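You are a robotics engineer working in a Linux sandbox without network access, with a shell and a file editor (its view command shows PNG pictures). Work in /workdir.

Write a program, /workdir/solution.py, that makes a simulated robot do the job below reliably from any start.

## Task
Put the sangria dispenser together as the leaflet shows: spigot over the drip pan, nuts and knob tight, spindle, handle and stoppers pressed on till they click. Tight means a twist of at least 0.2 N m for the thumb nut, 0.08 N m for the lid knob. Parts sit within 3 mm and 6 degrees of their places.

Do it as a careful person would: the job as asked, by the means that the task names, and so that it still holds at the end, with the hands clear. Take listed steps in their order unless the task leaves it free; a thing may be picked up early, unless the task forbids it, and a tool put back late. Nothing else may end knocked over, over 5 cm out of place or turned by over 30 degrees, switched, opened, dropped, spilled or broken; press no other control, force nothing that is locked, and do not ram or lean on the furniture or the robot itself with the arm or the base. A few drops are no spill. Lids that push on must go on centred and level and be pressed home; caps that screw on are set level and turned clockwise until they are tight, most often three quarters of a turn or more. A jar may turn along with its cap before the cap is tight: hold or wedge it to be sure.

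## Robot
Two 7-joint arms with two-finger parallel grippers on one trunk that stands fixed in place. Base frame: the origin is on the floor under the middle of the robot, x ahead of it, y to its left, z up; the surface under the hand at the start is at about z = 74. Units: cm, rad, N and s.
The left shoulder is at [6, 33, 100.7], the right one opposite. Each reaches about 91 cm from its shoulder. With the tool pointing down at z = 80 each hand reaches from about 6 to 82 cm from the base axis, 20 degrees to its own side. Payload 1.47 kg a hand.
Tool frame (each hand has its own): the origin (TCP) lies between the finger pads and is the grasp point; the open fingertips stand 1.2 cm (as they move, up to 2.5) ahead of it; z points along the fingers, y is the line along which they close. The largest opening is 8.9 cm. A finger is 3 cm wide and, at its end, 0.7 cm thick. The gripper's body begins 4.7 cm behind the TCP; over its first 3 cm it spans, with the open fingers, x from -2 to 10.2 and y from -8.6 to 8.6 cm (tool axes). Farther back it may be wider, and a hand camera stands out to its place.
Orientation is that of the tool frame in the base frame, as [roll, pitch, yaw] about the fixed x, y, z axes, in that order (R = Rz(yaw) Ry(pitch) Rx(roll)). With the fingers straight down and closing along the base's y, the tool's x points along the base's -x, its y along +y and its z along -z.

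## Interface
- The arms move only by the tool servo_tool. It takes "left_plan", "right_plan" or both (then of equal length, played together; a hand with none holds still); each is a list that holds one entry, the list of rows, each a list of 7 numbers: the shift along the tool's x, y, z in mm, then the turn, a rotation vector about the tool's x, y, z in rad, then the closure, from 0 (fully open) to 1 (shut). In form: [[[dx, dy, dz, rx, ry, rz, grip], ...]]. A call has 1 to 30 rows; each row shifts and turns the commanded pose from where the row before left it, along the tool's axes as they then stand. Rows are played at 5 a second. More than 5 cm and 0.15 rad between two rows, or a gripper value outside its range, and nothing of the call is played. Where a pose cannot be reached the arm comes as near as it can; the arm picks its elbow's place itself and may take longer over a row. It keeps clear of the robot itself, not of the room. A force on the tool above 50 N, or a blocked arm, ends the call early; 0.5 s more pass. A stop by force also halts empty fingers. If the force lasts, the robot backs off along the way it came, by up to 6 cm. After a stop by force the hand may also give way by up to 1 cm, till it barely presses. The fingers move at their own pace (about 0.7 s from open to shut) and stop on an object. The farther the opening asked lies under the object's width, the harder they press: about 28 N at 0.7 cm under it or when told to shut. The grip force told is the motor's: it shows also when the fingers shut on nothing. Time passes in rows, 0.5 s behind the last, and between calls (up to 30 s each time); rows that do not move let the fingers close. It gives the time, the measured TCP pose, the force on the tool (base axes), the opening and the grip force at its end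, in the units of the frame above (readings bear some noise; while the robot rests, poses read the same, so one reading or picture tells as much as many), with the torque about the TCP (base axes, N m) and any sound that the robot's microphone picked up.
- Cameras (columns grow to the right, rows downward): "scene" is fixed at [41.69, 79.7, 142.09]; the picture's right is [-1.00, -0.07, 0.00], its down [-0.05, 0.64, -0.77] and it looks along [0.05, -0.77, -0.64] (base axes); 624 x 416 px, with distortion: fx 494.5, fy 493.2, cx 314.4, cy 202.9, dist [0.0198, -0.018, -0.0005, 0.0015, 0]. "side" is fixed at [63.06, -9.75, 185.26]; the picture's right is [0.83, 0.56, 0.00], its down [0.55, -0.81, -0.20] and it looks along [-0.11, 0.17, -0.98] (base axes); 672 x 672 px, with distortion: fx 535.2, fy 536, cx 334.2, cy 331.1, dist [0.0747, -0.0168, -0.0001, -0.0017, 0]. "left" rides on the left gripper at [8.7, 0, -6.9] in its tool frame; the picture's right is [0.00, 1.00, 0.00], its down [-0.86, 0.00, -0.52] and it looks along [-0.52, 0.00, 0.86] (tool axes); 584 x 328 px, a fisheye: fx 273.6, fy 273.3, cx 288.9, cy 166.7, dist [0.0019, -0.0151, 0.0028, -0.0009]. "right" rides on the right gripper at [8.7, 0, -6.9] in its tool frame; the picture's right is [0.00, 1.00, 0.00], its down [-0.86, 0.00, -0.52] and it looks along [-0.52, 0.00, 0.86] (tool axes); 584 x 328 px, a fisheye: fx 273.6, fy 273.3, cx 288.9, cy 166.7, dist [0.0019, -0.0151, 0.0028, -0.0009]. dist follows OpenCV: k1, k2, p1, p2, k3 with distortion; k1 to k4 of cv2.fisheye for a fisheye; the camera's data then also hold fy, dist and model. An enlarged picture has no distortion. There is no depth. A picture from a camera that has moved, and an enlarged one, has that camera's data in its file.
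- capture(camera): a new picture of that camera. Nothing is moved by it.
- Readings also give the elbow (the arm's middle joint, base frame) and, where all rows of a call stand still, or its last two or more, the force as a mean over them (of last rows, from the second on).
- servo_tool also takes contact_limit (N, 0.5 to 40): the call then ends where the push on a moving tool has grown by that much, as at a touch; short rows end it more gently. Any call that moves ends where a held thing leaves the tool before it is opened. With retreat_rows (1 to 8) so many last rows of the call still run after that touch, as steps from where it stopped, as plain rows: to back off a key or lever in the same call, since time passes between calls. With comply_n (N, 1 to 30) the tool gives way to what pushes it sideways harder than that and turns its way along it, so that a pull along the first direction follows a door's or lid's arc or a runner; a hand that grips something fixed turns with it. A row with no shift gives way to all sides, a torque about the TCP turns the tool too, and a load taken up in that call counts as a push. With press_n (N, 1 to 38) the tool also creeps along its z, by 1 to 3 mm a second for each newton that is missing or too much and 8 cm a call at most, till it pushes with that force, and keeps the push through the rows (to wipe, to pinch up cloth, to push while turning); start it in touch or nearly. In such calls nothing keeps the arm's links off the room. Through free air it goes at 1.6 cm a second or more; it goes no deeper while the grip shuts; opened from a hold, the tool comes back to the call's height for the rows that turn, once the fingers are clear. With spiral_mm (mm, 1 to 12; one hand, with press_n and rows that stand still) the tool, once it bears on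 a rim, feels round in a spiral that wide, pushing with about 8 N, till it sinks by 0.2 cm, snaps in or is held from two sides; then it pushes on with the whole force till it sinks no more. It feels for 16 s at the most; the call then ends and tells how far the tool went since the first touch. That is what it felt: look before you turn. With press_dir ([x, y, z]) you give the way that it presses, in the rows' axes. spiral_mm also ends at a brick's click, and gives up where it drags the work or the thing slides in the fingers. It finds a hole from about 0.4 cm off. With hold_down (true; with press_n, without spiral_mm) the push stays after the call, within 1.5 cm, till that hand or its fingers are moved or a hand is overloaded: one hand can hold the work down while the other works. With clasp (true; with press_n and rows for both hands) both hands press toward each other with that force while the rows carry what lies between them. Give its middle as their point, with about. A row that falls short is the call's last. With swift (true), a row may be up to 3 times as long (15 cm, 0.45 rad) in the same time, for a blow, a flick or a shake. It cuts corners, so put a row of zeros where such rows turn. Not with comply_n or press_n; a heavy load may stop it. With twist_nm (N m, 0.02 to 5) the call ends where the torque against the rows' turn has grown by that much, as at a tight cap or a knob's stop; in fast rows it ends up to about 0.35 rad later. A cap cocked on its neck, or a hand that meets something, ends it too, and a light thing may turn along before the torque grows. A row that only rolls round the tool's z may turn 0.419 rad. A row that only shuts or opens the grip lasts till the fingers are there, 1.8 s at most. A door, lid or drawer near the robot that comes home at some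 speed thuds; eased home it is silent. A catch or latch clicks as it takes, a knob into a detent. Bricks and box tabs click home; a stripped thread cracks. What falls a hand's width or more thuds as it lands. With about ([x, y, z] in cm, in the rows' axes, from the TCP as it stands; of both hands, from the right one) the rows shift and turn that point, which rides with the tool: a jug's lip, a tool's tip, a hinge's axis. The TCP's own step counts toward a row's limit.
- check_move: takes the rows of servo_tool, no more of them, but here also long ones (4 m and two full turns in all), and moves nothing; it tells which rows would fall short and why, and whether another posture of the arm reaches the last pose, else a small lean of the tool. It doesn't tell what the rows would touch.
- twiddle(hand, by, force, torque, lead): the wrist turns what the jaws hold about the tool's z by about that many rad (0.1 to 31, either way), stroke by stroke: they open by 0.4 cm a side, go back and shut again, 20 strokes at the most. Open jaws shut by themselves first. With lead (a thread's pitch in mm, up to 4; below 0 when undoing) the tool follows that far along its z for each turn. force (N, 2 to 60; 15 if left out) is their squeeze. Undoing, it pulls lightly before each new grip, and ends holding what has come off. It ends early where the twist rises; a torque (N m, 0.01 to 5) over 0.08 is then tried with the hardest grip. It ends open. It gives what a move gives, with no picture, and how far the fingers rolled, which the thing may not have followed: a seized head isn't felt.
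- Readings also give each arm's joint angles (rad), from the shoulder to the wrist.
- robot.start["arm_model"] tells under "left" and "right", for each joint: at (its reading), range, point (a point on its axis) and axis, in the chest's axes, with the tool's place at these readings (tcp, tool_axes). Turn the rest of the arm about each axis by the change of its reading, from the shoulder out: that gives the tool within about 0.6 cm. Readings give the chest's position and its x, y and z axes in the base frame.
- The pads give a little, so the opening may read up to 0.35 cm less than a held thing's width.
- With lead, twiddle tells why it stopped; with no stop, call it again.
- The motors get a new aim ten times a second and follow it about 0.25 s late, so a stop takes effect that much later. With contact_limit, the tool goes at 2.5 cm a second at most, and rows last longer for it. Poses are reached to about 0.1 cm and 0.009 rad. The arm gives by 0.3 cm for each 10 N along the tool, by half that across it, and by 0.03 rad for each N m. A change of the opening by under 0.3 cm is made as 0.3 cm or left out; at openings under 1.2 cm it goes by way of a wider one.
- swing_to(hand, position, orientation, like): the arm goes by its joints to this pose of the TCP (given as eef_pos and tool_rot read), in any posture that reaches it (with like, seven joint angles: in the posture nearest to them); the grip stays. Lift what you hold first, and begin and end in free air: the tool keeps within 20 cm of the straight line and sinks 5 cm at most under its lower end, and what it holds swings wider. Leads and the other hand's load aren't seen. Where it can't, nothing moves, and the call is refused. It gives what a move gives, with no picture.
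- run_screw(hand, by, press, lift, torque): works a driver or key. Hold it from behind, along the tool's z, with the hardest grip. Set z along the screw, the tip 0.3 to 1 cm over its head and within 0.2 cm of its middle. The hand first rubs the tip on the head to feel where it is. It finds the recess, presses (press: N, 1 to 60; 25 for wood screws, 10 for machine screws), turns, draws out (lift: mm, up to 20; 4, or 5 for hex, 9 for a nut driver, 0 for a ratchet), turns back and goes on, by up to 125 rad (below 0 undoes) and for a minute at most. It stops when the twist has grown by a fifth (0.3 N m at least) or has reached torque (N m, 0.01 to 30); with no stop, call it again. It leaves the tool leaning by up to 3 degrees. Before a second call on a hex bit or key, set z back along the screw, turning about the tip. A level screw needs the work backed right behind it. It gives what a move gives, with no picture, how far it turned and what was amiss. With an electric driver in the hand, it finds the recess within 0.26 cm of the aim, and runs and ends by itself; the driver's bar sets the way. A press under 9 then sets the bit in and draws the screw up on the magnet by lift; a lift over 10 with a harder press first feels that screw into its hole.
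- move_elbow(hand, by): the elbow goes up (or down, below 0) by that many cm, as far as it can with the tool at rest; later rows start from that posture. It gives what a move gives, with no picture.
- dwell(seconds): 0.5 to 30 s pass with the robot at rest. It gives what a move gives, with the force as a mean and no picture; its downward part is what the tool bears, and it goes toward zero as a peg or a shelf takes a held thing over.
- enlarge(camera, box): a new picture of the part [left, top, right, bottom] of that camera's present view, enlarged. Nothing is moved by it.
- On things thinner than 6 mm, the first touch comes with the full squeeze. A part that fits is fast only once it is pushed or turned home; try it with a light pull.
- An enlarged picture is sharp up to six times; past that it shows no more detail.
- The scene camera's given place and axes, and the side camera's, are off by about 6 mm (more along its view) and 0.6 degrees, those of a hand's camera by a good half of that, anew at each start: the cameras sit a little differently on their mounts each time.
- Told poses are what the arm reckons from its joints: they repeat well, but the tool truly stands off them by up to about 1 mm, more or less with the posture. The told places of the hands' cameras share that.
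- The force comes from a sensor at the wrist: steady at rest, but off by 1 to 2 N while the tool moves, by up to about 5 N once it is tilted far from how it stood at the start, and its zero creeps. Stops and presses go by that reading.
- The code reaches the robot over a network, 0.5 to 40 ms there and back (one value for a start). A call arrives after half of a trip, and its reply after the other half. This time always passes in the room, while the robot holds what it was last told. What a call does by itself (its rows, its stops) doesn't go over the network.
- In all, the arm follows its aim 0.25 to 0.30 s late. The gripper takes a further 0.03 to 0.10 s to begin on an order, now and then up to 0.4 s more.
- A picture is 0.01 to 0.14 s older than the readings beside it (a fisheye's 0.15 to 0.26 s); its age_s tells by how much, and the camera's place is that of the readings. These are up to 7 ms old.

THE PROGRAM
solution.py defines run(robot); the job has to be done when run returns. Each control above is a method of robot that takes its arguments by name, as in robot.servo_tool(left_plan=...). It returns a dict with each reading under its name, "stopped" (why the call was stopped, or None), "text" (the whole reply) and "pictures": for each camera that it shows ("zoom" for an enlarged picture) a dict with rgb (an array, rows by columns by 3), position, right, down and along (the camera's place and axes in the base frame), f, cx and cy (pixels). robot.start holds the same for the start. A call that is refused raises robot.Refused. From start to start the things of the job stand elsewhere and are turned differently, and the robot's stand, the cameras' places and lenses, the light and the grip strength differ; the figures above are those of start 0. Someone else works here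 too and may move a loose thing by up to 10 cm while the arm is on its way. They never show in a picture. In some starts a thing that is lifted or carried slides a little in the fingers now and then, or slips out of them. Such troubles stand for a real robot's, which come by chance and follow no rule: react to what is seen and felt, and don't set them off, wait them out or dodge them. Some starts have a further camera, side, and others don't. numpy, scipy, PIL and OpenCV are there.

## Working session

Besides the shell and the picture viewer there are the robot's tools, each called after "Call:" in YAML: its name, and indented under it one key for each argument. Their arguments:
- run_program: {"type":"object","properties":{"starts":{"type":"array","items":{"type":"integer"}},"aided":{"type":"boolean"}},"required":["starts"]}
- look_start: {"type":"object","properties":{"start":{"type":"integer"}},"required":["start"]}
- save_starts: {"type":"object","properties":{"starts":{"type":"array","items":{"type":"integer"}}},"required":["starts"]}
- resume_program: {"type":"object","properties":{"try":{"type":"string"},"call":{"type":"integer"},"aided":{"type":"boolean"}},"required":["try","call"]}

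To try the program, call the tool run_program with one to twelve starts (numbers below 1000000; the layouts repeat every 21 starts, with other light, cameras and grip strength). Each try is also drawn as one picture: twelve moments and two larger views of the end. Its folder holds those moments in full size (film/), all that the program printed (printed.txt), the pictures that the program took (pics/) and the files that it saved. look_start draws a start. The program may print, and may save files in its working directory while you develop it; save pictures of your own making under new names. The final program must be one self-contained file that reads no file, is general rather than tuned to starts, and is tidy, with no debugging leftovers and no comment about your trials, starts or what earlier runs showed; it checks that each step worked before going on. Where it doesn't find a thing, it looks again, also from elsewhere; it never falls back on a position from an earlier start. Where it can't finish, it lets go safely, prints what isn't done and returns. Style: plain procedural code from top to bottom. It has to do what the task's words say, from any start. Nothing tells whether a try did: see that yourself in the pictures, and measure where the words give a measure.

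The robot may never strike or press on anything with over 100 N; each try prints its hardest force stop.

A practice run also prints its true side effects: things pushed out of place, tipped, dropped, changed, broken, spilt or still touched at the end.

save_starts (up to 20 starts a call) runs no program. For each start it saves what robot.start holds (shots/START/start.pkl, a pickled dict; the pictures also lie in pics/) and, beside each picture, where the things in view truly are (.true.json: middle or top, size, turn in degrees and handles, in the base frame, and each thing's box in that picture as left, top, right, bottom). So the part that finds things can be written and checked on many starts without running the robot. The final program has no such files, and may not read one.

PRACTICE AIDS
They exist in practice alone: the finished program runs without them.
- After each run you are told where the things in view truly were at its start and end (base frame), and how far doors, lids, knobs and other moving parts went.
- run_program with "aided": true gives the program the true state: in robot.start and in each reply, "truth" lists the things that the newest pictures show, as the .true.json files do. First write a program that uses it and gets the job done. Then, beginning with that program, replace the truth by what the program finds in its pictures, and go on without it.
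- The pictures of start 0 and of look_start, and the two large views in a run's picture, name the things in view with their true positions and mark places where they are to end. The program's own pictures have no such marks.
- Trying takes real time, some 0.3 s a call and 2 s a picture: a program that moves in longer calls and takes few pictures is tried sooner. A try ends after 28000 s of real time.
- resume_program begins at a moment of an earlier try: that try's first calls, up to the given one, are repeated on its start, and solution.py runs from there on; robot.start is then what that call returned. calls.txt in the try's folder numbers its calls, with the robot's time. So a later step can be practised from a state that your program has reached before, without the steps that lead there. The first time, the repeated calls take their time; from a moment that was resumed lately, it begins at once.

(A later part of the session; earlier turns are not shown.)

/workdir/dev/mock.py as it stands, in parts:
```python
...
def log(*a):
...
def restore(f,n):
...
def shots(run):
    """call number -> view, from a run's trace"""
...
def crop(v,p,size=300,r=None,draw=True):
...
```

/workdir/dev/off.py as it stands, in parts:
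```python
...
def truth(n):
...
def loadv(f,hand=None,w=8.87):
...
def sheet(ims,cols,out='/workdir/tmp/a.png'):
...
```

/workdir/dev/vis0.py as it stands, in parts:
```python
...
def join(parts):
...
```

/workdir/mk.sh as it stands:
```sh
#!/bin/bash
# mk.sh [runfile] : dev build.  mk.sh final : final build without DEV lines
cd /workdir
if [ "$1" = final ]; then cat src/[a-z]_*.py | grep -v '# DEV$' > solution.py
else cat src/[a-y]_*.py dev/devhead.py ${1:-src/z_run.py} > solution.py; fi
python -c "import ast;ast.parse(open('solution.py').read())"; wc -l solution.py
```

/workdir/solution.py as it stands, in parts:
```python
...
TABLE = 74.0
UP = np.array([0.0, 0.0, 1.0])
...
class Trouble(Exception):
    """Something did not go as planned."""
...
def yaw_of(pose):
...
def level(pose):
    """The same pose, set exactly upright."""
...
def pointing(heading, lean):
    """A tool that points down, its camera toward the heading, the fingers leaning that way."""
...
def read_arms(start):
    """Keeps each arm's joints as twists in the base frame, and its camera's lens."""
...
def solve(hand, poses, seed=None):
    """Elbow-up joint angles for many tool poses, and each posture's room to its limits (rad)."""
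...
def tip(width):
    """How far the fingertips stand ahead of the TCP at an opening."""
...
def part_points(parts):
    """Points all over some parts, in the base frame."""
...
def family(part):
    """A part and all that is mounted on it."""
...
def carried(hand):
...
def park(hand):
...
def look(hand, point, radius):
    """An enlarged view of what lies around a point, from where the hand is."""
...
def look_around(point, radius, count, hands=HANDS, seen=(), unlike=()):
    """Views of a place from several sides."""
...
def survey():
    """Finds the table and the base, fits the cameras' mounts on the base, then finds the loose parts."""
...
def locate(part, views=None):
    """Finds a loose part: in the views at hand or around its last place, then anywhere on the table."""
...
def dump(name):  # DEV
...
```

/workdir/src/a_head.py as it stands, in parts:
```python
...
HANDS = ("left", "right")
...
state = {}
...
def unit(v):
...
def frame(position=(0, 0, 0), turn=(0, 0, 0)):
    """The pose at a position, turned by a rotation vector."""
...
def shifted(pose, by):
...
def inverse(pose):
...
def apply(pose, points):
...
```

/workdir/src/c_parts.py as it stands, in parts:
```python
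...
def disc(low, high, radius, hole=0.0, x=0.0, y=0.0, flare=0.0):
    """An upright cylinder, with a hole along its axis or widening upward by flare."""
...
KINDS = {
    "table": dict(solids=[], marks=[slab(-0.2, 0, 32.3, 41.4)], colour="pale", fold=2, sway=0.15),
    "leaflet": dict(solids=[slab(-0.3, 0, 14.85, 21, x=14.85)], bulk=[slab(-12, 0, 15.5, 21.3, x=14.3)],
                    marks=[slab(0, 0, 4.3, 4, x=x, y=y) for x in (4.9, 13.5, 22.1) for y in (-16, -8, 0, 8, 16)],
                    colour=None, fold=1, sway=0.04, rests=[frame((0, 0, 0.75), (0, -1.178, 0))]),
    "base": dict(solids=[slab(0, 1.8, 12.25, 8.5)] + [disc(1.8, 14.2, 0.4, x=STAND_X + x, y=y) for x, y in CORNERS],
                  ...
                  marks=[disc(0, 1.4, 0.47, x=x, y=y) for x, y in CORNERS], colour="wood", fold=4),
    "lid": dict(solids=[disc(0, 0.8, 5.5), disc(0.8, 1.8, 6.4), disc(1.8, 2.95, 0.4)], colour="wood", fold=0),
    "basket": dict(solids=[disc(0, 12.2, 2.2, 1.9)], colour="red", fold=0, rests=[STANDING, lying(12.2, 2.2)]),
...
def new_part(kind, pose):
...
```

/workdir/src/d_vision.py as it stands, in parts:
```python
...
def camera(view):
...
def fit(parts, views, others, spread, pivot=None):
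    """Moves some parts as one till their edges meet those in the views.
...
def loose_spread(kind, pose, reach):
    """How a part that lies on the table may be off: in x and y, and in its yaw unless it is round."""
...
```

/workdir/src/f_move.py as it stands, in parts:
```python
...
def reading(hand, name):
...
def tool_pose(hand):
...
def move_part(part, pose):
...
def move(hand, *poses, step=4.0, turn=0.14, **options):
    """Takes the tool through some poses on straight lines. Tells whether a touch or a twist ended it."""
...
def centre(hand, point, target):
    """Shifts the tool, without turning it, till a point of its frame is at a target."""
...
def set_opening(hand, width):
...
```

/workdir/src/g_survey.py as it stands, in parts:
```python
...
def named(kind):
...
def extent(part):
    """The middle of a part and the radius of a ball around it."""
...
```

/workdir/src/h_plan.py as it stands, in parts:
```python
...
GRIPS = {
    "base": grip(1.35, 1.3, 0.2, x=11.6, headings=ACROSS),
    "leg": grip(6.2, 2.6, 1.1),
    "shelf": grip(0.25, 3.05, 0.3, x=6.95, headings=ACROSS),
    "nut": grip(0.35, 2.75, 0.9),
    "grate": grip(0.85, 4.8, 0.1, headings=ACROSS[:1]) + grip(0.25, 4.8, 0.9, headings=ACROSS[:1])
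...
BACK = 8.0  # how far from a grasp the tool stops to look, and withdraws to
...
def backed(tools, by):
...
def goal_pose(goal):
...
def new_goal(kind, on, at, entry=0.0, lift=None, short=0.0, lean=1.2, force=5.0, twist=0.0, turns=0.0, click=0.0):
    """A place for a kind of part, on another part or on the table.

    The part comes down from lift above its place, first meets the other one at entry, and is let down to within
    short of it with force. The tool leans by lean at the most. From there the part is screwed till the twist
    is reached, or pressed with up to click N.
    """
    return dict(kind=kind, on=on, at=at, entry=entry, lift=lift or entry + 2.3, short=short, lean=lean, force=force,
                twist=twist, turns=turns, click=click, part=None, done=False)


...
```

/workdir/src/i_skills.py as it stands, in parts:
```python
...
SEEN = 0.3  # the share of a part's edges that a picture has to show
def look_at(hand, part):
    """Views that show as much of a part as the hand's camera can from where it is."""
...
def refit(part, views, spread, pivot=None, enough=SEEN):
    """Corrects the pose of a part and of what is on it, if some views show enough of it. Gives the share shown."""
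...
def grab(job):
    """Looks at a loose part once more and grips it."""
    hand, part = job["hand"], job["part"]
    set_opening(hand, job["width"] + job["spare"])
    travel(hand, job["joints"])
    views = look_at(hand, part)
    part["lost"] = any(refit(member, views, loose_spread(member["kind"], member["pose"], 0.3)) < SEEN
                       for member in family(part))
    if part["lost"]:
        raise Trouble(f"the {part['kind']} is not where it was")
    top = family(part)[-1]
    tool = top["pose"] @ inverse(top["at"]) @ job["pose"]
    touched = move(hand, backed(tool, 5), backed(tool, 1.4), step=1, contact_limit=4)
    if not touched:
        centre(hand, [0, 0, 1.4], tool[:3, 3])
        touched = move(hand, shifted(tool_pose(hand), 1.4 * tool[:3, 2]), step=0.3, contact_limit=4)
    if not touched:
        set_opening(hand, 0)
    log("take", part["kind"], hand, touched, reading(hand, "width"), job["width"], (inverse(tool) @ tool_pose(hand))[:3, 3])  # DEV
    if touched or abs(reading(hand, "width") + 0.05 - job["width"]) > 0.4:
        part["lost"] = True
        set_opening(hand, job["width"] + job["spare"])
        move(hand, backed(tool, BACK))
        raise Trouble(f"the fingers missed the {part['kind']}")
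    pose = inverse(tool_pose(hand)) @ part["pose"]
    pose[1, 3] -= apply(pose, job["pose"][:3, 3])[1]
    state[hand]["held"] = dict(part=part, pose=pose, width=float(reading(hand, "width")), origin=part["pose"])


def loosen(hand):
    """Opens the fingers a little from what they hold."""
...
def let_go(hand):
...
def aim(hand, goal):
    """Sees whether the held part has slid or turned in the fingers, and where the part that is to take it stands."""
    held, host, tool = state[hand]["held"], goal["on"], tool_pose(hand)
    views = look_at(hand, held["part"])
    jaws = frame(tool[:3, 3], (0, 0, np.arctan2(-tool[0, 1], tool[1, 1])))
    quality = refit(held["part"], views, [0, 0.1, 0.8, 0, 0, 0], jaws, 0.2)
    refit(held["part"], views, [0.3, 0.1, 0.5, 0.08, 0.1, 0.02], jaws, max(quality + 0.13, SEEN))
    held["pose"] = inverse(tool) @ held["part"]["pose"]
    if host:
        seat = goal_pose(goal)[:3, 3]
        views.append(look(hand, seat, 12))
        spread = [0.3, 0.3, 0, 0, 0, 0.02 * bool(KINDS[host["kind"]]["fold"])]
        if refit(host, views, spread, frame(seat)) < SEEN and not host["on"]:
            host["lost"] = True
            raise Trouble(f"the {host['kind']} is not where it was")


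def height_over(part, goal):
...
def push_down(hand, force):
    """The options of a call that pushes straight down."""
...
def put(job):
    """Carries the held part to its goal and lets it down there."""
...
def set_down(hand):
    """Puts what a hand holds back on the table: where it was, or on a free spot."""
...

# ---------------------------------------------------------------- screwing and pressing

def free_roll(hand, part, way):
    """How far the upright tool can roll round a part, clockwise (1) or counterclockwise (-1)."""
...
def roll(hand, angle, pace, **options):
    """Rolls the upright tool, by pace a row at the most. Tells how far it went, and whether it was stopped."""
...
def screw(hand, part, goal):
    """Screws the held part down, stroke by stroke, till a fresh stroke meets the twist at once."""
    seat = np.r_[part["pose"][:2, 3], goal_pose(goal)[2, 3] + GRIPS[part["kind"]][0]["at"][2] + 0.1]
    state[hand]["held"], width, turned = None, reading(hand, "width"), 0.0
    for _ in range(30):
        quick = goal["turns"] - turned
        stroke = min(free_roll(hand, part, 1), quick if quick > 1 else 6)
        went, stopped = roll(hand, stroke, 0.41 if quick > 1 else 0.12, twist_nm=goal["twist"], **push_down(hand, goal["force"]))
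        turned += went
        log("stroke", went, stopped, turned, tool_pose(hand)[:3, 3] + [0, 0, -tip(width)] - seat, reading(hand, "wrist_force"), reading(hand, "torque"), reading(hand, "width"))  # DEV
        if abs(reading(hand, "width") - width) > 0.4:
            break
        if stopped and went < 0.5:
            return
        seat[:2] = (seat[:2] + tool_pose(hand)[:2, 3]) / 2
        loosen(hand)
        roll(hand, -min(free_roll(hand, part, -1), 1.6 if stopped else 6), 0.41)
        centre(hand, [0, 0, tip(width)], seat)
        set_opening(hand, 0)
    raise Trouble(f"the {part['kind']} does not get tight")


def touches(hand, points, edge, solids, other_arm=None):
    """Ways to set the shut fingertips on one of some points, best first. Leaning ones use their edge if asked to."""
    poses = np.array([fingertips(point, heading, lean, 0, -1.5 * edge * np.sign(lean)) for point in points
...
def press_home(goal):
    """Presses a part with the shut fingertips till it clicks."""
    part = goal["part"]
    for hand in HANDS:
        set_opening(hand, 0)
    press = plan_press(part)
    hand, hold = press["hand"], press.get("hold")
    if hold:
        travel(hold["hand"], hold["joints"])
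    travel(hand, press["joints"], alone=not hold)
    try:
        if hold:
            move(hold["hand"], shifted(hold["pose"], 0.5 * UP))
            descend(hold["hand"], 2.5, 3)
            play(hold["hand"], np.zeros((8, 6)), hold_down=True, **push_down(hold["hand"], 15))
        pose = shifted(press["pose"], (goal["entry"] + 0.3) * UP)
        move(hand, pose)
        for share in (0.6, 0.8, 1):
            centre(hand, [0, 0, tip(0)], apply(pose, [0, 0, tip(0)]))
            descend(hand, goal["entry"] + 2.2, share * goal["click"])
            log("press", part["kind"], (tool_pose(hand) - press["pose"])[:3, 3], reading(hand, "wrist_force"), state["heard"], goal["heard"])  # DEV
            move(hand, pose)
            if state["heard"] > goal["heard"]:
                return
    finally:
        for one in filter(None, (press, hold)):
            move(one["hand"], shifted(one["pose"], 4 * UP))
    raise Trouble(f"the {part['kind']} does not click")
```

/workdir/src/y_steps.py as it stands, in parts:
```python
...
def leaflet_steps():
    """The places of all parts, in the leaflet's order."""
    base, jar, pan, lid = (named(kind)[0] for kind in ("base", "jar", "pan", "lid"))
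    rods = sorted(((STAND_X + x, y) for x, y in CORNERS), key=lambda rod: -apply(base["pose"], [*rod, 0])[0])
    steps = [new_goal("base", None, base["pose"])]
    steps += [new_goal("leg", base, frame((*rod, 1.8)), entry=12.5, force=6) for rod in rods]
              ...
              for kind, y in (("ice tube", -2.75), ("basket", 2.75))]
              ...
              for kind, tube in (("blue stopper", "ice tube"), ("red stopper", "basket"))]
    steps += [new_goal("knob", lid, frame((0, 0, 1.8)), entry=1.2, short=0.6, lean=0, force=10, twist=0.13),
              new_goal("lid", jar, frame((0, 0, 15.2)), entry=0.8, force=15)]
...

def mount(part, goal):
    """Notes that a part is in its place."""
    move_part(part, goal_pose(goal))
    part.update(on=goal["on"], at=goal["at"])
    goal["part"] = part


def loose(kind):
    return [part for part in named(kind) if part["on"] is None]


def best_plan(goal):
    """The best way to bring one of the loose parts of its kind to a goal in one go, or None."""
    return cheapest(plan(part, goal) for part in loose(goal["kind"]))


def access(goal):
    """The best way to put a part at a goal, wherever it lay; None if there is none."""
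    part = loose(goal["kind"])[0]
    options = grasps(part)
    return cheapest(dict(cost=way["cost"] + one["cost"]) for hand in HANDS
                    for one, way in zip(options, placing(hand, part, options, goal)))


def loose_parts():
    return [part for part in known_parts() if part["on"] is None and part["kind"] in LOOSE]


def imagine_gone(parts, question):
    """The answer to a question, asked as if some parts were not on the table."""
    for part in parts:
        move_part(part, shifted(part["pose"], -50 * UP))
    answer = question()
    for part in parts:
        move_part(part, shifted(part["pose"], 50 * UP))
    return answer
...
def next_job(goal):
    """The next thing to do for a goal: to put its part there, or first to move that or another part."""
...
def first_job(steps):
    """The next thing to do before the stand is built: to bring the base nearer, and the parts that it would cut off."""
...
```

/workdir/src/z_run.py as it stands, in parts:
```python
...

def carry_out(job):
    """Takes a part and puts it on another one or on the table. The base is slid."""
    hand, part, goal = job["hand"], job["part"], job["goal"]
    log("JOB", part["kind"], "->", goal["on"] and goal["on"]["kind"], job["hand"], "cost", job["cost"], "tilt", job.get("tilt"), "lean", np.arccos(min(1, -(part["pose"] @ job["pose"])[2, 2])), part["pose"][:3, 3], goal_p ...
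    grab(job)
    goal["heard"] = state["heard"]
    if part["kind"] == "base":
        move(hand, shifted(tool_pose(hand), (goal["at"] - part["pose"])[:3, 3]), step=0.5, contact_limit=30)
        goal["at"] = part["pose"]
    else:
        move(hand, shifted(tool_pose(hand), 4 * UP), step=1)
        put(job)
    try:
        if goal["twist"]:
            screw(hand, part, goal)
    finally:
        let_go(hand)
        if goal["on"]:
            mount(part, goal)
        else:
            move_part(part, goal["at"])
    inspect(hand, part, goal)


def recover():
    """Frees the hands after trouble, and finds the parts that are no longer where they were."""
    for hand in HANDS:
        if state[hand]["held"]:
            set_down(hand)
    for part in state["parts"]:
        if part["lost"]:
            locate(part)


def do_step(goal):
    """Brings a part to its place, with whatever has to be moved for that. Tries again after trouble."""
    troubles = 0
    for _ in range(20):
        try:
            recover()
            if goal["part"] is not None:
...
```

```bash
cd /workdir; export OMP_NUM_THREADS=1 OPENBLAS_NUM_THREADS=1; ./mk.sh; cat dev/off.py | head -40; cat > tmp/k1.py <<'E'
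exec(open('dev/mock.py').read())
run='runs/020_start0';restore(run+'/s19.pkl',0);sh=shots(run)
ims=[]
k=named('knob')[0];lid=named('lid')[0]
v=loadv(*sh[281]);k['pose'],q=fit([k],[v],[],loose_spread('knob',k['pose'],.3));print(q);ims+=[crop(v,k,400,draw=False),crop(v,k,400)]
v=loadv(*sh[256]);lid['pose'],q=fit([lid],[v],[],loose_spread('lid',lid['pose'],.3));print(q);ims+=[crop(v,lid,400,r=7.5)]
k['pose']=frame((44.33,-15.1,74))
v=loadv(*sh[305]);k['pose'],q=fit([k],[v],[],loose_spread('knob',k['pose'],.3));print(q);ims+=[crop(v,k,400,draw=False),crop(v,k,400)]
lid['pose']=frame((72.42,-24.7,74));v=loadv(*sh[276]);lid['pose'],q=fit([lid],[v],[],loose_spread('lid',lid['pose'],.3));print(q);ims+=[crop(v,lid,400,r=7.5)]
ims=[(255*(im/255.)**0.6).astype(np.uint8) for im in ims]
sheet(ims,3)
E
python tmp/k1.py
```

```text
1826 solution.py
import pickle,time,glob,json,os,sys
import numpy as np
np.set_printoptions(precision=3,suppress=True,linewidth=200)
for f in sorted(glob.glob('/workdir/src/[a-y]_*.py')): exec(compile(open(f).read(),f,'exec'),globals())
def truth(n):
    out={}
    for f in glob.glob(f'/workdir/shots/{n%21}/pics/*.true.json'):
        for t in json.load(open(f))['things']: out[(t['name'],*t['centre'])]=t
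    return list(out.values())
def loadv(f,hand=None,w=8.87):
    j=json.load(open(f[:-3]+'json'));j['rgb']=cv2.imread(f)[...,::-1].copy()
    v=make_view(hand or ('left' if j['position'][1]>0 else 'right'),j);v['name']=f;v['blinds']=finger_solids(v['told']@inverse(CAMERA),w);v['raw']=j['rgb'];v['known']=np.zeros(j['rgb'].shape[:2],'f4');return v
def init(n): read_arms(pickle.load(open(f'/workdir/shots/{n%21}/start.pkl','rb')))
def overlay(v,parts,scale=1,box=None,others=None,gamma=0.75):
    im=(255*(v['raw'][...,::-1]/255.)**gamma).astype(np.uint8);o=np.zeros(2)
    if box is not None: im=im[box[1]:box[3],box[0]:box[2]];o=np.array(box[:2])
    im=cv2.resize(im,None,fx=scale,fy=scale,interpolation=cv2.INTER_CUBIC if scale>1 else cv2.INTER_AREA)
    for p in parts:
        X,_=shown_edges([p],v,[q for q in (parts if others is None else others) if q is not p])
        if len(X):
            for u in (project(v,X)-o+0.5)*scale-0.5: cv2.circle(im,tuple(np.round(u).astype(int).tolist()),1 if scale>=1 else 0,(0,255,0),-1)
    return im
def sheet(ims,cols,out='/workdir/tmp/a.png'):
    ims=list(ims);h=max(i.shape[0] for i in ims);w=max(i.shape[1] for i in ims)
    ims=[np.pad(i,((0,h-i.shape[0]),(0,w-i.shape[1]),(0,0))) for i in ims]
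    while len(ims)%cols:ims.append(ims[0]*0)
    cv2.imwrite(out,np.vstack([np.hstack(ims[i:i+cols]) for i in range(0,len(ims),cols)]))
def yawof(T): return np.arctan2(T[1,0],T[0,0])
def ortho(views,z=0,area=(10,110,-62,62),pitch=0.2):
    g=np.dstack(np.meshgrid(np.arange(area[1],area[0],-pitch),np.arange(area[3],area[2],-pitch),indexing='ij'));t=0;c=0
    for v in views:
        px=project(v,np.dstack([g,np.full(g.shape[:2],74.+z)]));w=in_picture(v,px)[...,None];t=t+sample(v['rgb'],px)*w;c=c+w
    return (t/np.maximum(c,1))[...,::-1].astype(np.uint8).copy()
0.4509475025064998
0.5025529438419759
0.43120715602421555
0.4729921841428455
```

View /workdir/tmp/a.png

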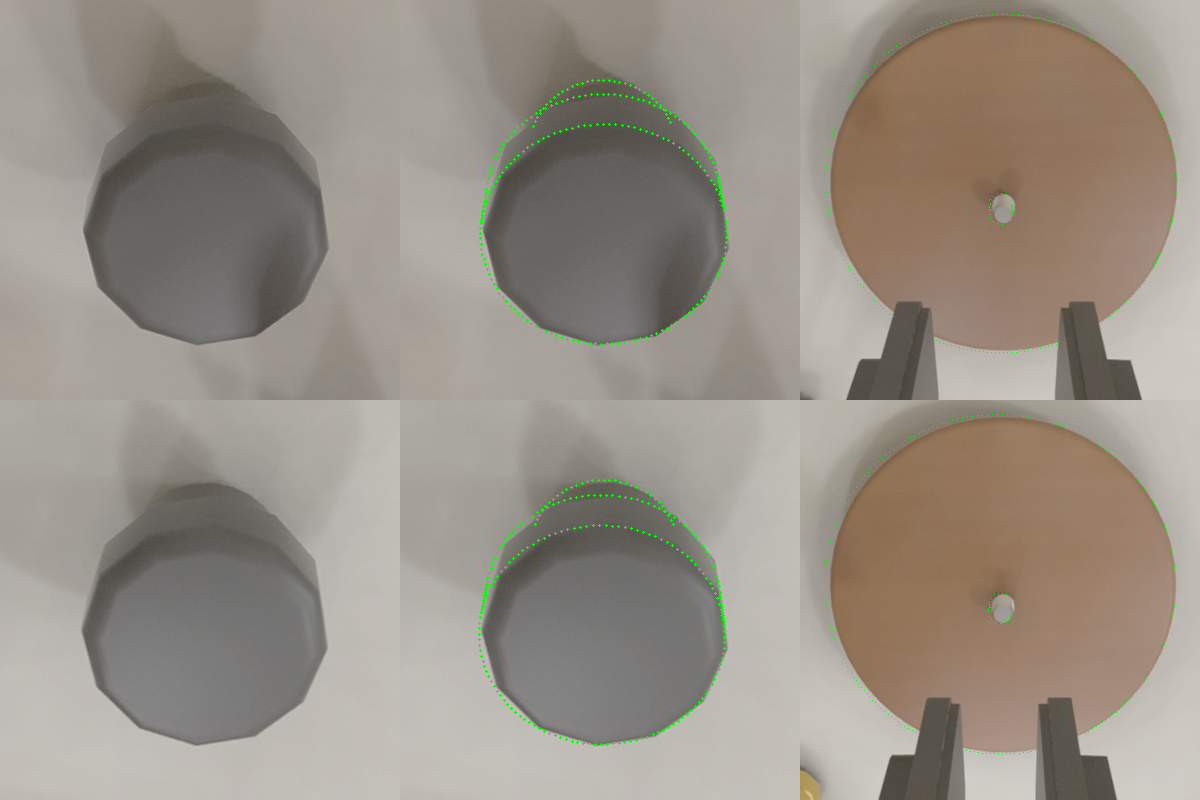

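```bash
cd /workdir; export OMP_NUM_THREADS=1 OPENBLAS_NUM_THREADS=1; cat > tmp/k2.py <<'E'
exec(open('dev/mock.py').read())
print([(t['name'],t['size']) for t in truth(0) if 'lid' in t['name'] or 'grate' in t['name'] or 'tube' in t['name'] or 'pan' in t['name']])
import re
for run,n in (('runs/020_start0',0),('runs/020_start10',10),('runs/020_start18',18),('runs/020_start3',3),('runs/020_start12',12)):
    sh=shots(run);restore(run+'/end.pkl',n);print(n,[state[h]['mount'] for h in HANDS])
    L=open(run+'/log.txt').read().split('\n')
    for i,l in enumerate(L):
        if ' JOB ' in l and ' refit ' in L[i+1]:
            kind=l.split('JOB ')[1].split(' ->')[0]
            if kind not in('lid','grate','shelf','blue stopper','red stopper','jar','base'): continue
            p=np.array(re.findall(r'\[([^\]]*)\]',l)[0].split(),float);c=int(L[i+1].split()[0].split('/')[1]);v=loadv(*sh[c])
            best=max((fit([new_part(kind,frame(p,(0,0,a)))],[v],[],[.3,.3,0,0,0,0.06*(KINDS[kind]['fold']>0)]) for a in (np.arange(0,6.28/KINDS[kind]['fold'],0.12) if KINDS[kind]['fold'] else [0])),key=lambda r:r[1])
            ray=unit(best[0][:3,3]-camera(v)[:3,3]);piv=frame(best[0][:3,3]);piv[:3,:3]=camera(v)[:3,:3]
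            P,q=fit([new_part(kind,best[0])],[v],[],[.2,.2,.6,0,0,0.0],piv)
            print('  ',kind,v['hand'],'dist %.1f'%np.linalg.norm(best[0][:3,3]-camera(v)[:3,3]),'q %.2f -> %.2f'%(best[1],q),'along %.2f'%((P-best[0])[:3,3]@ray))
E
python tmp/k2.py
```

```text
[('drip pan', [10.0, 5.6, 1.6]), ('drip grate', [9.2, 4.8, 1.6]), ('ice tube', [4.4, 4.4, 12.2]), ('wooden lid', [12.8, 12.8, 3.0])]
0 [array([0.07 , 0.167, 0.566, 0.003, 0.002, 0.001]), array([ 0.205,  0.248, -0.163,  0.003, -0.001, -0.   ])]
   blue stopper left dist 19.6 q 0.78 -> 0.85 along 0.08
   red stopper right dist 21.2 q 0.57 -> 0.97 along 0.17
   lid right dist 21.8 q 0.50 -> 0.95 along 0.27
   lid right dist 23.5 q 0.40 -> 0.87 along 0.31
10 [array([ 0.105,  0.013, -0.659, -0.002,  0.   , -0.   ]), array([ 0.039, -0.089, -0.185, -0.001,  0.003,  0.001])]
   grate right dist 20.1 q 0.75 -> 0.77 along -0.04
   grate left dist 20.7 q 0.63 -> 0.72 along 0.28
   blue stopper right dist 21.3 q 0.86 -> 0.86 along 0.01
   red stopper right dist 20.3 q 0.75 -> 0.76 along -0.03
18 [array([ 0.237,  0.189, -0.37 ,  0.003, -0.003, -0.004]), array([ 0.105, -0.198, -0.612, -0.001, -0.002,  0.007])]
   blue stopper right dist 20.8 q 0.77 -> 0.80 along 0.05
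   base left dist 24.0 q 0.73 -> 0.80 along 0.09
   base left dist 24.1 q 0.72 -> 0.80 along 0.09
   grate right dist 20.7 q 0.69 -> 0.78 along 0.27
   grate right dist 20.6 q 0.70 -> 0.80 along 0.24
   lid right dist 22.8 q 0.50 -> 0.96 along 0.27
3 [array([-0.151,  0.235, -0.165,  0.001,  0.004, -0.001]), array([ 0.082,  0.008, -0.869, -0.004, -0.002,  0.007])]
   shelf right dist 21.6 q 0.90 -> 0.91 along 0.09
   shelf right dist 21.7 q 0.86 -> 0.87 along -0.03
12 [array([-0.05 , -0.02 ,  0.28 , -0.003, -0.003,  0.004]), array([ 0.158, -0.031,  0.047, -0.   ,  0.003, -0.004])]
   shelf right dist 20.7 q 0.83 -> 0.83 along 0.01
   jar left dist 31.4 q 0.61 -> 0.62 along 0.06
```

```bash
cd /workdir; python - <<'E'
import re
def sub(f,a,b):
    s=open(f).read();assert s.count(a)==1,(f,a,s.count(a));open(f,'w').write(s.replace(a,b))
sub('src/c_parts.py','disc(0.8, 1.8, 6.4)','disc(0.8, 1.8, 6.33)')
f='src/i_skills.py'
sub(f,'''    touched = move(hand, backed(tool, 5), backed(tool, 1.4), step=1, contact_limit=4)
    if not touched:
        centre(hand, [0, 0, 1.4], tool[:3, 3])
        touched = move(hand, shifted(tool_pose(hand), 1.4 * tool[:3, 2]), step=0.3, contact_limit=4)
    if not touched:
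        set_opening(hand, 0)
    log("take", part["kind"], hand, touched, reading(hand, "width"), job["width"], (inverse(tool) @ tool_pose(hand))[:3, 3])  # DEV
    if touched or abs(reading(hand, "width") + 0.05 - job["width"]) > 0.4:
''','''    touched = move(hand, backed(tool, 5), backed(tool, 1.4), step=1, contact_limit=4)
    for aside in () if touched else (0, 0.17, -0.17):
        centre(hand, [0, 0, 1.4], apply(tool, [0, aside, 0]))
        move(hand, shifted(tool_pose(hand), 1.4 * tool[:3, 2]), step=0.3, contact_limit=4)
        if (inverse(tool) @ tool_pose(hand))[2, 3] > -0.25:
            set_opening(hand, 0)
            break
        log("caught", (inverse(tool) @ tool_pose(hand))[:3, 3])  # DEV
    log("take", part["kind"], hand, touched, reading(hand, "width"), job["width"], (inverse(tool) @ tool_pose(hand))[:3, 3])  # DEV
    if abs(reading(hand, "width") + 0.05 - job["width"]) > 0.4:
''')
sub(f,'''    """Sees whether the held part has slid or turned in the fingers, and where the part that is to take it stands."""
    held, host, tool = state[hand]["held"], goal["on"], tool_pose(hand)
    views = look_at(hand, held["part"])
    jaws = frame(tool[:3, 3], (0, 0, np.arctan2(-tool[0, 1], tool[1, 1])))
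    quality = refit(held["part"], views, [0, 0.1, 0.8, 0, 0, 0], jaws, 0.2)
    refit(held["part"], views, [0.3, 0.1, 0.5, 0.08, 0.1, 0.02], jaws, max(quality + 0.13, SEEN))
    held["pose"] = inverse(tool) @ held["part"]["pose"]
''','''    """Sees whether the held part has slid or turned in the fingers, and where the part that is to take it stands.

    One view tells distances poorly, so along the line of sight the part is taken to have slid only downward.
    """
    held, host, tool = state[hand]["held"], goal["on"], tool_pose(hand)
    part, views = held["part"], look_at(hand, held["part"])
    jaws = frame(tool[:3, 3], (0, 0, np.arctan2(-tool[0, 1], tool[1, 1])))
    quality = refit(part, views, [0.3, 0.1, 0.6, 0, 0, 0], jaws)
    refit(part, views, [0.3, 0.1, 0.5, 0.08, 0.1, 0.02], jaws, max(quality + 0.08, SEEN))
    slid = (part["pose"] @ inverse(held["pose"]) - tool)[:3, 3]
    sight = unit(extent(part)[0] - camera(views[0])[:3, 3])
    weighted = sight * [1, 1, 0.1]
    move_part(part, shifted(part["pose"], -sight * (weighted @ slid) / (weighted @ sight)))
    log("slid", (part["pose"] @ inverse(held["pose"]) - tool)[:3, 3], "sight", sight)  # DEV
    held["pose"] = inverse(tool) @ part["pose"]
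''')
sub(f,'''        if abs(reading(hand, "width") - width) > 0.4:
            break
        if stopped and went < 0.5:
            return
        seat[:2] = (seat[:2] + tool_pose(hand)[:2, 3]) / 2
        loosen(hand)
''','''        seat[:2] = (seat[:2] + tool_pose(hand)[:2, 3]) / 2
        if abs(reading(hand, "width") - width) > 0.4 or turned > 1.6 * goal["turns"]:
            break
        if stopped and turned < 0.7 * goal["turns"]:
            turned += roll(hand, -min(free_roll(hand, part, -1), 3), 0.3, twist_nm=2 * goal["twist"])[0]
            continue
        if stopped and went < 0.5:
            return move_part(goal["on"], shifted(goal["on"]["pose"], (seat - goal_pose(goal)[:3, 3]) * [1, 1, 0] * loose_host))
        loosen(hand)
''')
E
grep -n "def screw" -A 28 src/i_skills.py
```

```text
181:def screw(hand, part, goal):
182-    """Screws the held part down, stroke by stroke, till a fresh stroke meets the twist at once."""
183-    seat = np.r_[part["pose"][:2, 3], goal_pose(goal)[2, 3] + GRIPS[part["kind"]][0]["at"][2] + 0.1]
184-    state[hand]["held"], width, turned = None, reading(hand, "width"), 0.0
185-    for _ in range(30):
186-        quick = goal["turns"] - turned
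187-        stroke = min(free_roll(hand, part, 1), quick if quick > 1 else 6)
188-        went, stopped = roll(hand, stroke, 0.41 if quick > 1 else 0.12, twist_nm=goal["twist"], **push_down(hand, goal["force"]))
189-        turned += went
190-        log("stroke", went, stopped, turned, tool_pose(hand)[:3, 3] + [0, 0, -tip(width)] - seat, reading(hand, "wrist_force"), reading(hand, "torque"), reading(hand, "width"))  # DEV
191-        seat[:2] = (seat[:2] + tool_pose(hand)[:2, 3]) / 2
192-        if abs(reading(hand, "width") - width) > 0.4 or turned > 1.6 * goal["turns"]:
193-            break
194-        if stopped and turned < 0.7 * goal["turns"]:
195-            turned += roll(hand, -min(free_roll(hand, part, -1), 3), 0.3, twist_nm=2 * goal["twist"])[0]
196-            continue
197-        if stopped and went < 0.5:
198-            return move_part(goal["on"], shifted(goal["on"]["pose"], (seat - goal_pose(goal)[:3, 3]) * [1, 1, 0] * loose_host))
199-        loosen(hand)
200-        roll(hand, -min(free_roll(hand, part, -1), 1.6 if stopped else 6), 0.41)
201-        centre(hand, [0, 0, tip(width)], seat)
202-        set_opening(hand, 0)
203-    raise Trouble(f"the {part['kind']} does not get tight")
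204-
205-
206-def touches(hand, points, edge, solids, other_arm=None):
207-    """Ways to set the shut fingertips on one of some points, best first. Leaning ones use their edge if asked to."""
208-    poses = np.array([fingertips(point, heading, lean, 0, -1.5 * edge * np.sign(lean)) for point in points
209-                      for heading in np.arange(16) * np.pi / 8 for lean in (0, 0.1, -0.1, 0.2, -0.2, 0.3, -0.3, 0.45, -0.45)])
```

```bash
cd /workdir; python - <<'E'
import re
def sub(f,a,b):
    s=open(f).read();assert s.count(a)==1,(f,a,s.count(a));open(f,'w').write(s.replace(a,b))
f='src/i_skills.py'
s=open(f).read()
i=s.index('def screw(');j=s.index('def touches(')
s=s[:i]+'''def screw(hand, part, goal):
    """Screws the held part down, stroke by stroke, till two strokes in a row meet the twist."""
    state[hand]["held"], width, stops = None, reading(hand, "width"), 0
    seat = np.r_[tool_pose(hand)[:2, 3], goal_pose(goal)[2, 3] + GRIPS[part["kind"]][0]["at"][2] + 0.1]
    for _ in range(30):
        quick = goal["turns"] - goal["turned"]
        stroke = min(free_roll(hand, part, 1), quick if quick > 1 else 6)
        went, stopped = roll(hand, stroke, 0.41 if quick > 1 else 0.12, twist_nm=goal["twist"], **push_down(hand, goal["force"]))
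        goal["turned"] += went
        log("stroke", went, stopped, goal["turned"], tool_pose(hand)[:3, 3] + [0, 0, -tip(width)] - seat, reading(hand, "wrist_force"), reading(hand, "torque"), reading(hand, "width"))  # DEV
        seat[:2] = (seat[:2] + tool_pose(hand)[:2, 3]) / 2
        if abs(reading(hand, "width") - width) > 0.4 or goal["turned"] > 2 * goal["turns"]:
            break
        if stopped and goal["turned"] < 0.7 * goal["turns"]:
            goal["turned"] += roll(hand, -min(free_roll(hand, part, -1), 3), 0.3, twist_nm=2 * goal["twist"])[0]
            continue
        stops = stops + 1 if stopped else 0
        if stops == 2:
            move_part(goal["on"], shifted(goal["on"]["pose"], (seat - goal_pose(goal)[:3, 3]) * [1, 1, 0]))
            return mount(part, goal)
        loosen(hand)
        roll(hand, -min(free_roll(hand, part, -1), 1.6 if stopped else 6), 0.41)
        centre(hand, [0, 0, tip(width)], seat)
        set_opening(hand, 0)
    let_go(hand)
    raise Trouble(f"the {part['kind']} does not get tight")


'''+s[j:]
open(f,'w').write(s)
sub(f,'''        for one in filter(None, (press, hold)):
            move(one["hand"], shifted(one["pose"], 4 * UP))
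    raise Trouble''','''        for one in filter(None, (press, hold)):
            move(one["hand"], shifted(one["pose"], 4 * UP), contact_limit=30)
    inspect(part, goal)
    raise Trouble''')
sub(f,'''# ---------------------------------------------------------------- screwing and pressing
''','''def mount(part, goal):
    """Notes that a part is in its place."""
    move_part(part, goal_pose(goal))
    part.update(on=goal["on"], at=goal["at"])
    goal["part"] = part


def judge(part, goal, views):
    """Notes what some views show of a part at its goal: that it is in place, sits askew, or is not there."""
    host, seat = goal["on"], goal_pose(goal)
    part["on"] = goal["part"] = None
    move_part(part, seat)
    refit(host, views, loose_spread(host["kind"], host["pose"], 0.3), frame(seat[:3, 3]))
    move_part(part, goal_pose(goal))
    quality = refit(part, views, [0, 0, 0.7, 0, 0, 0.06 * bool(KINDS[part["kind"]]["fold"])])
    rise, askew = height_over(part, goal), abs(yaw_of(inverse(goal_pose(goal)) @ part["pose"]))
    log("check", part["kind"], round(quality, 2), rise, askew)  # DEV
    part["lost"] = quality < SEEN or rise < -0.6
    if not part["lost"] and not goal["twist"] and rise < 0.5 + goal["short"] * bool(goal["click"]) and askew < 0.07:
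        mount(part, goal)


def inspect(part, goal, hand=None):
    """Sees whether a part is in its place: from where a hand is, and in case of doubt from two more sides."""
    middle, radius = extent(new_part(part["kind"], goal_pose(goal)))
    if hand:
        judge(part, goal, look_at(hand, part) + [look(hand, middle, 12)])
    if not hand or goal["part"] is None:
        move_part(part, goal_pose(goal))
        part["lost"] = False
        judge(part, goal, look_around(middle, radius + 4, 2, seen=[*family(part), *family(goal["on"])]))


# ---------------------------------------------------------------- screwing and pressing
''')
f='src/y_steps.py'
sub(f,'''def mount(part, goal):
    """Notes that a part is in its place."""
    move_part(part, goal_pose(goal))
    part.update(on=goal["on"], at=goal["at"])
    goal["part"] = part


''','')
sub(f,'short=0.6, lean=0, force=10, twist=0.13)','short=0.5, lean=0, force=13, twist=0.13, turns=16.5)')
sub('src/h_plan.py','twist=twist, turns=turns, click=click, part=None, done=False)','twist=twist, turns=turns, click=click, turned=0.0, heard=0, part=None, done=False)')
open('src/z_run.py','w').write('''

def carry_out(job):
    """Takes a part and puts it on another one or on the table. The base is slid."""
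    hand, part, goal = job["hand"], job["part"], job["goal"]
    log("JOB", part["kind"], "->", goal["on"] and goal["on"]["kind"], job["hand"], "cost", job["cost"], "tilt", job.get("tilt"), "lean", np.arccos(min(1, -(part["pose"] @ job["pose"])[2, 2])), part["pose"][:3, 3], goal_pose(goal)[:3, 3])  # DEV
    grab(job)
    goal["heard"] = state["heard"]
    if part["kind"] == "base":
        move(hand, shifted(tool_pose(hand), (goal["at"] - part["pose"])[:3, 3]), step=0.5, contact_limit=30)
        goal["at"] = level(shifted(part["pose"], (TABLE - part["pose"][2, 3]) * UP))
    elif not move(hand, shifted(tool_pose(hand), 4 * UP), step=1, contact_limit=12):
        put(job)
        goal["turned"] = 0.0
    elif not goal["turned"]:
        let_go(hand)
        raise Trouble(f"the {part['kind']} is stuck")
    if goal["twist"]:
        screw(hand, part, goal)
    let_go(hand)
    if not goal["on"]:
        move_part(part, goal["at"])
        refit(part, look_at(hand, part), loose_spread(part["kind"], part["pose"], 0.4))
    elif not goal["twist"]:
        inspect(part, goal, hand)
        if goal["part"] is None:
            raise Trouble(f"the {part['kind']} is not seen in its place")


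def recover(goal):
    """Frees the hands after trouble, and finds the parts that are no longer where they were."""
    for hand in HANDS:
        if state[hand]["held"]:
            set_down(hand)
    for part in state["parts"]:
        over = goal["on"] and part["kind"] == goal["kind"] and np.linalg.norm((part["pose"] - goal_pose(goal))[:2, 3]) < 1.5
        if part["lost"] and over:
            inspect(part, goal)
        if part["lost"]:
            locate(part)


def do_step(goal):
    """Brings a part to its place, with whatever has to be moved for that. Tries again after trouble."""
    troubles = 0
    for _ in range(25):
        try:
            recover(goal)
            if goal["part"] is not None:
                return press_home(goal) if goal["click"] else None
            job = next_job(goal) if goal["on"] else first_job(state["steps"])
            if job:
                carry_out(job)
            else:
                mount(named("base")[0], goal)
        except Trouble as trouble:
            log("TROUBLE", trouble)  # DEV
            dump(f"t{state['ncall']}")  # DEV
            troubles += 1
            if troubles == 5:
                raise
    raise Trouble(f"the {goal['kind']} cannot be brought to its place")


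def assemble():
    for i, goal in enumerate(state["steps"]):
        if goal["done"]:  # DEV
            continue  # DEV
        dump(f"s{i}")  # DEV
        log("STEP", i, goal["kind"], "cpu", round(_time.process_time()), _time.strftime("%H:%M:%S"))  # DEV
        do_step(goal)
        goal["done"] = True


def clear_hand(hand):
    """Sets down what a hand still holds, and takes it away from the table."""
    try:
        if state[hand]["held"]:
            set_down(hand)
        park(hand)
    except (Trouble, state["robot"].Refused) as trouble:
        print(f"The {hand} hand could not go back as planned: {trouble}.")
        if state[hand]["held"]:
            move(hand, shifted(tool_pose(hand), (TABLE - 1 - part_points(carried(hand))[:, 2].min()) * UP), contact_limit=4)
        loosen(hand)
        move(hand, backed(tool_pose(hand), BACK), contact_limit=10)


def run(robot):
    state.update(robot=robot, read=dict(robot.start), heard=0, steps=[])
    read_arms(robot.start)
    for hand, y in zip(HANDS, (48, -48)):
        state[hand]["home"] = solve(hand, shifted(pointing(0, 0.1), [30, y, 114]))[0][0]
    try:
        survey()
        state["steps"] = leaflet_steps()
        assemble()
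        print("The dispenser is assembled.")
    except Exception as trouble:
        log(_tb.format_exc())  # DEV
        left = ", ".join(goal["kind"] for goal in state["steps"] if not goal["done"])
        print(f"Stopped: {trouble}. Not done: {left or 'all steps'}.")
    for hand in sorted(HANDS, key=lambda hand: not state[hand]["held"]):
        clear_hand(hand)
    dump("end")  # DEV
''')
E
./mk.sh; python -m pyflakes solution.py 2>/dev/null | head
```

```text
1881 solution.py
```

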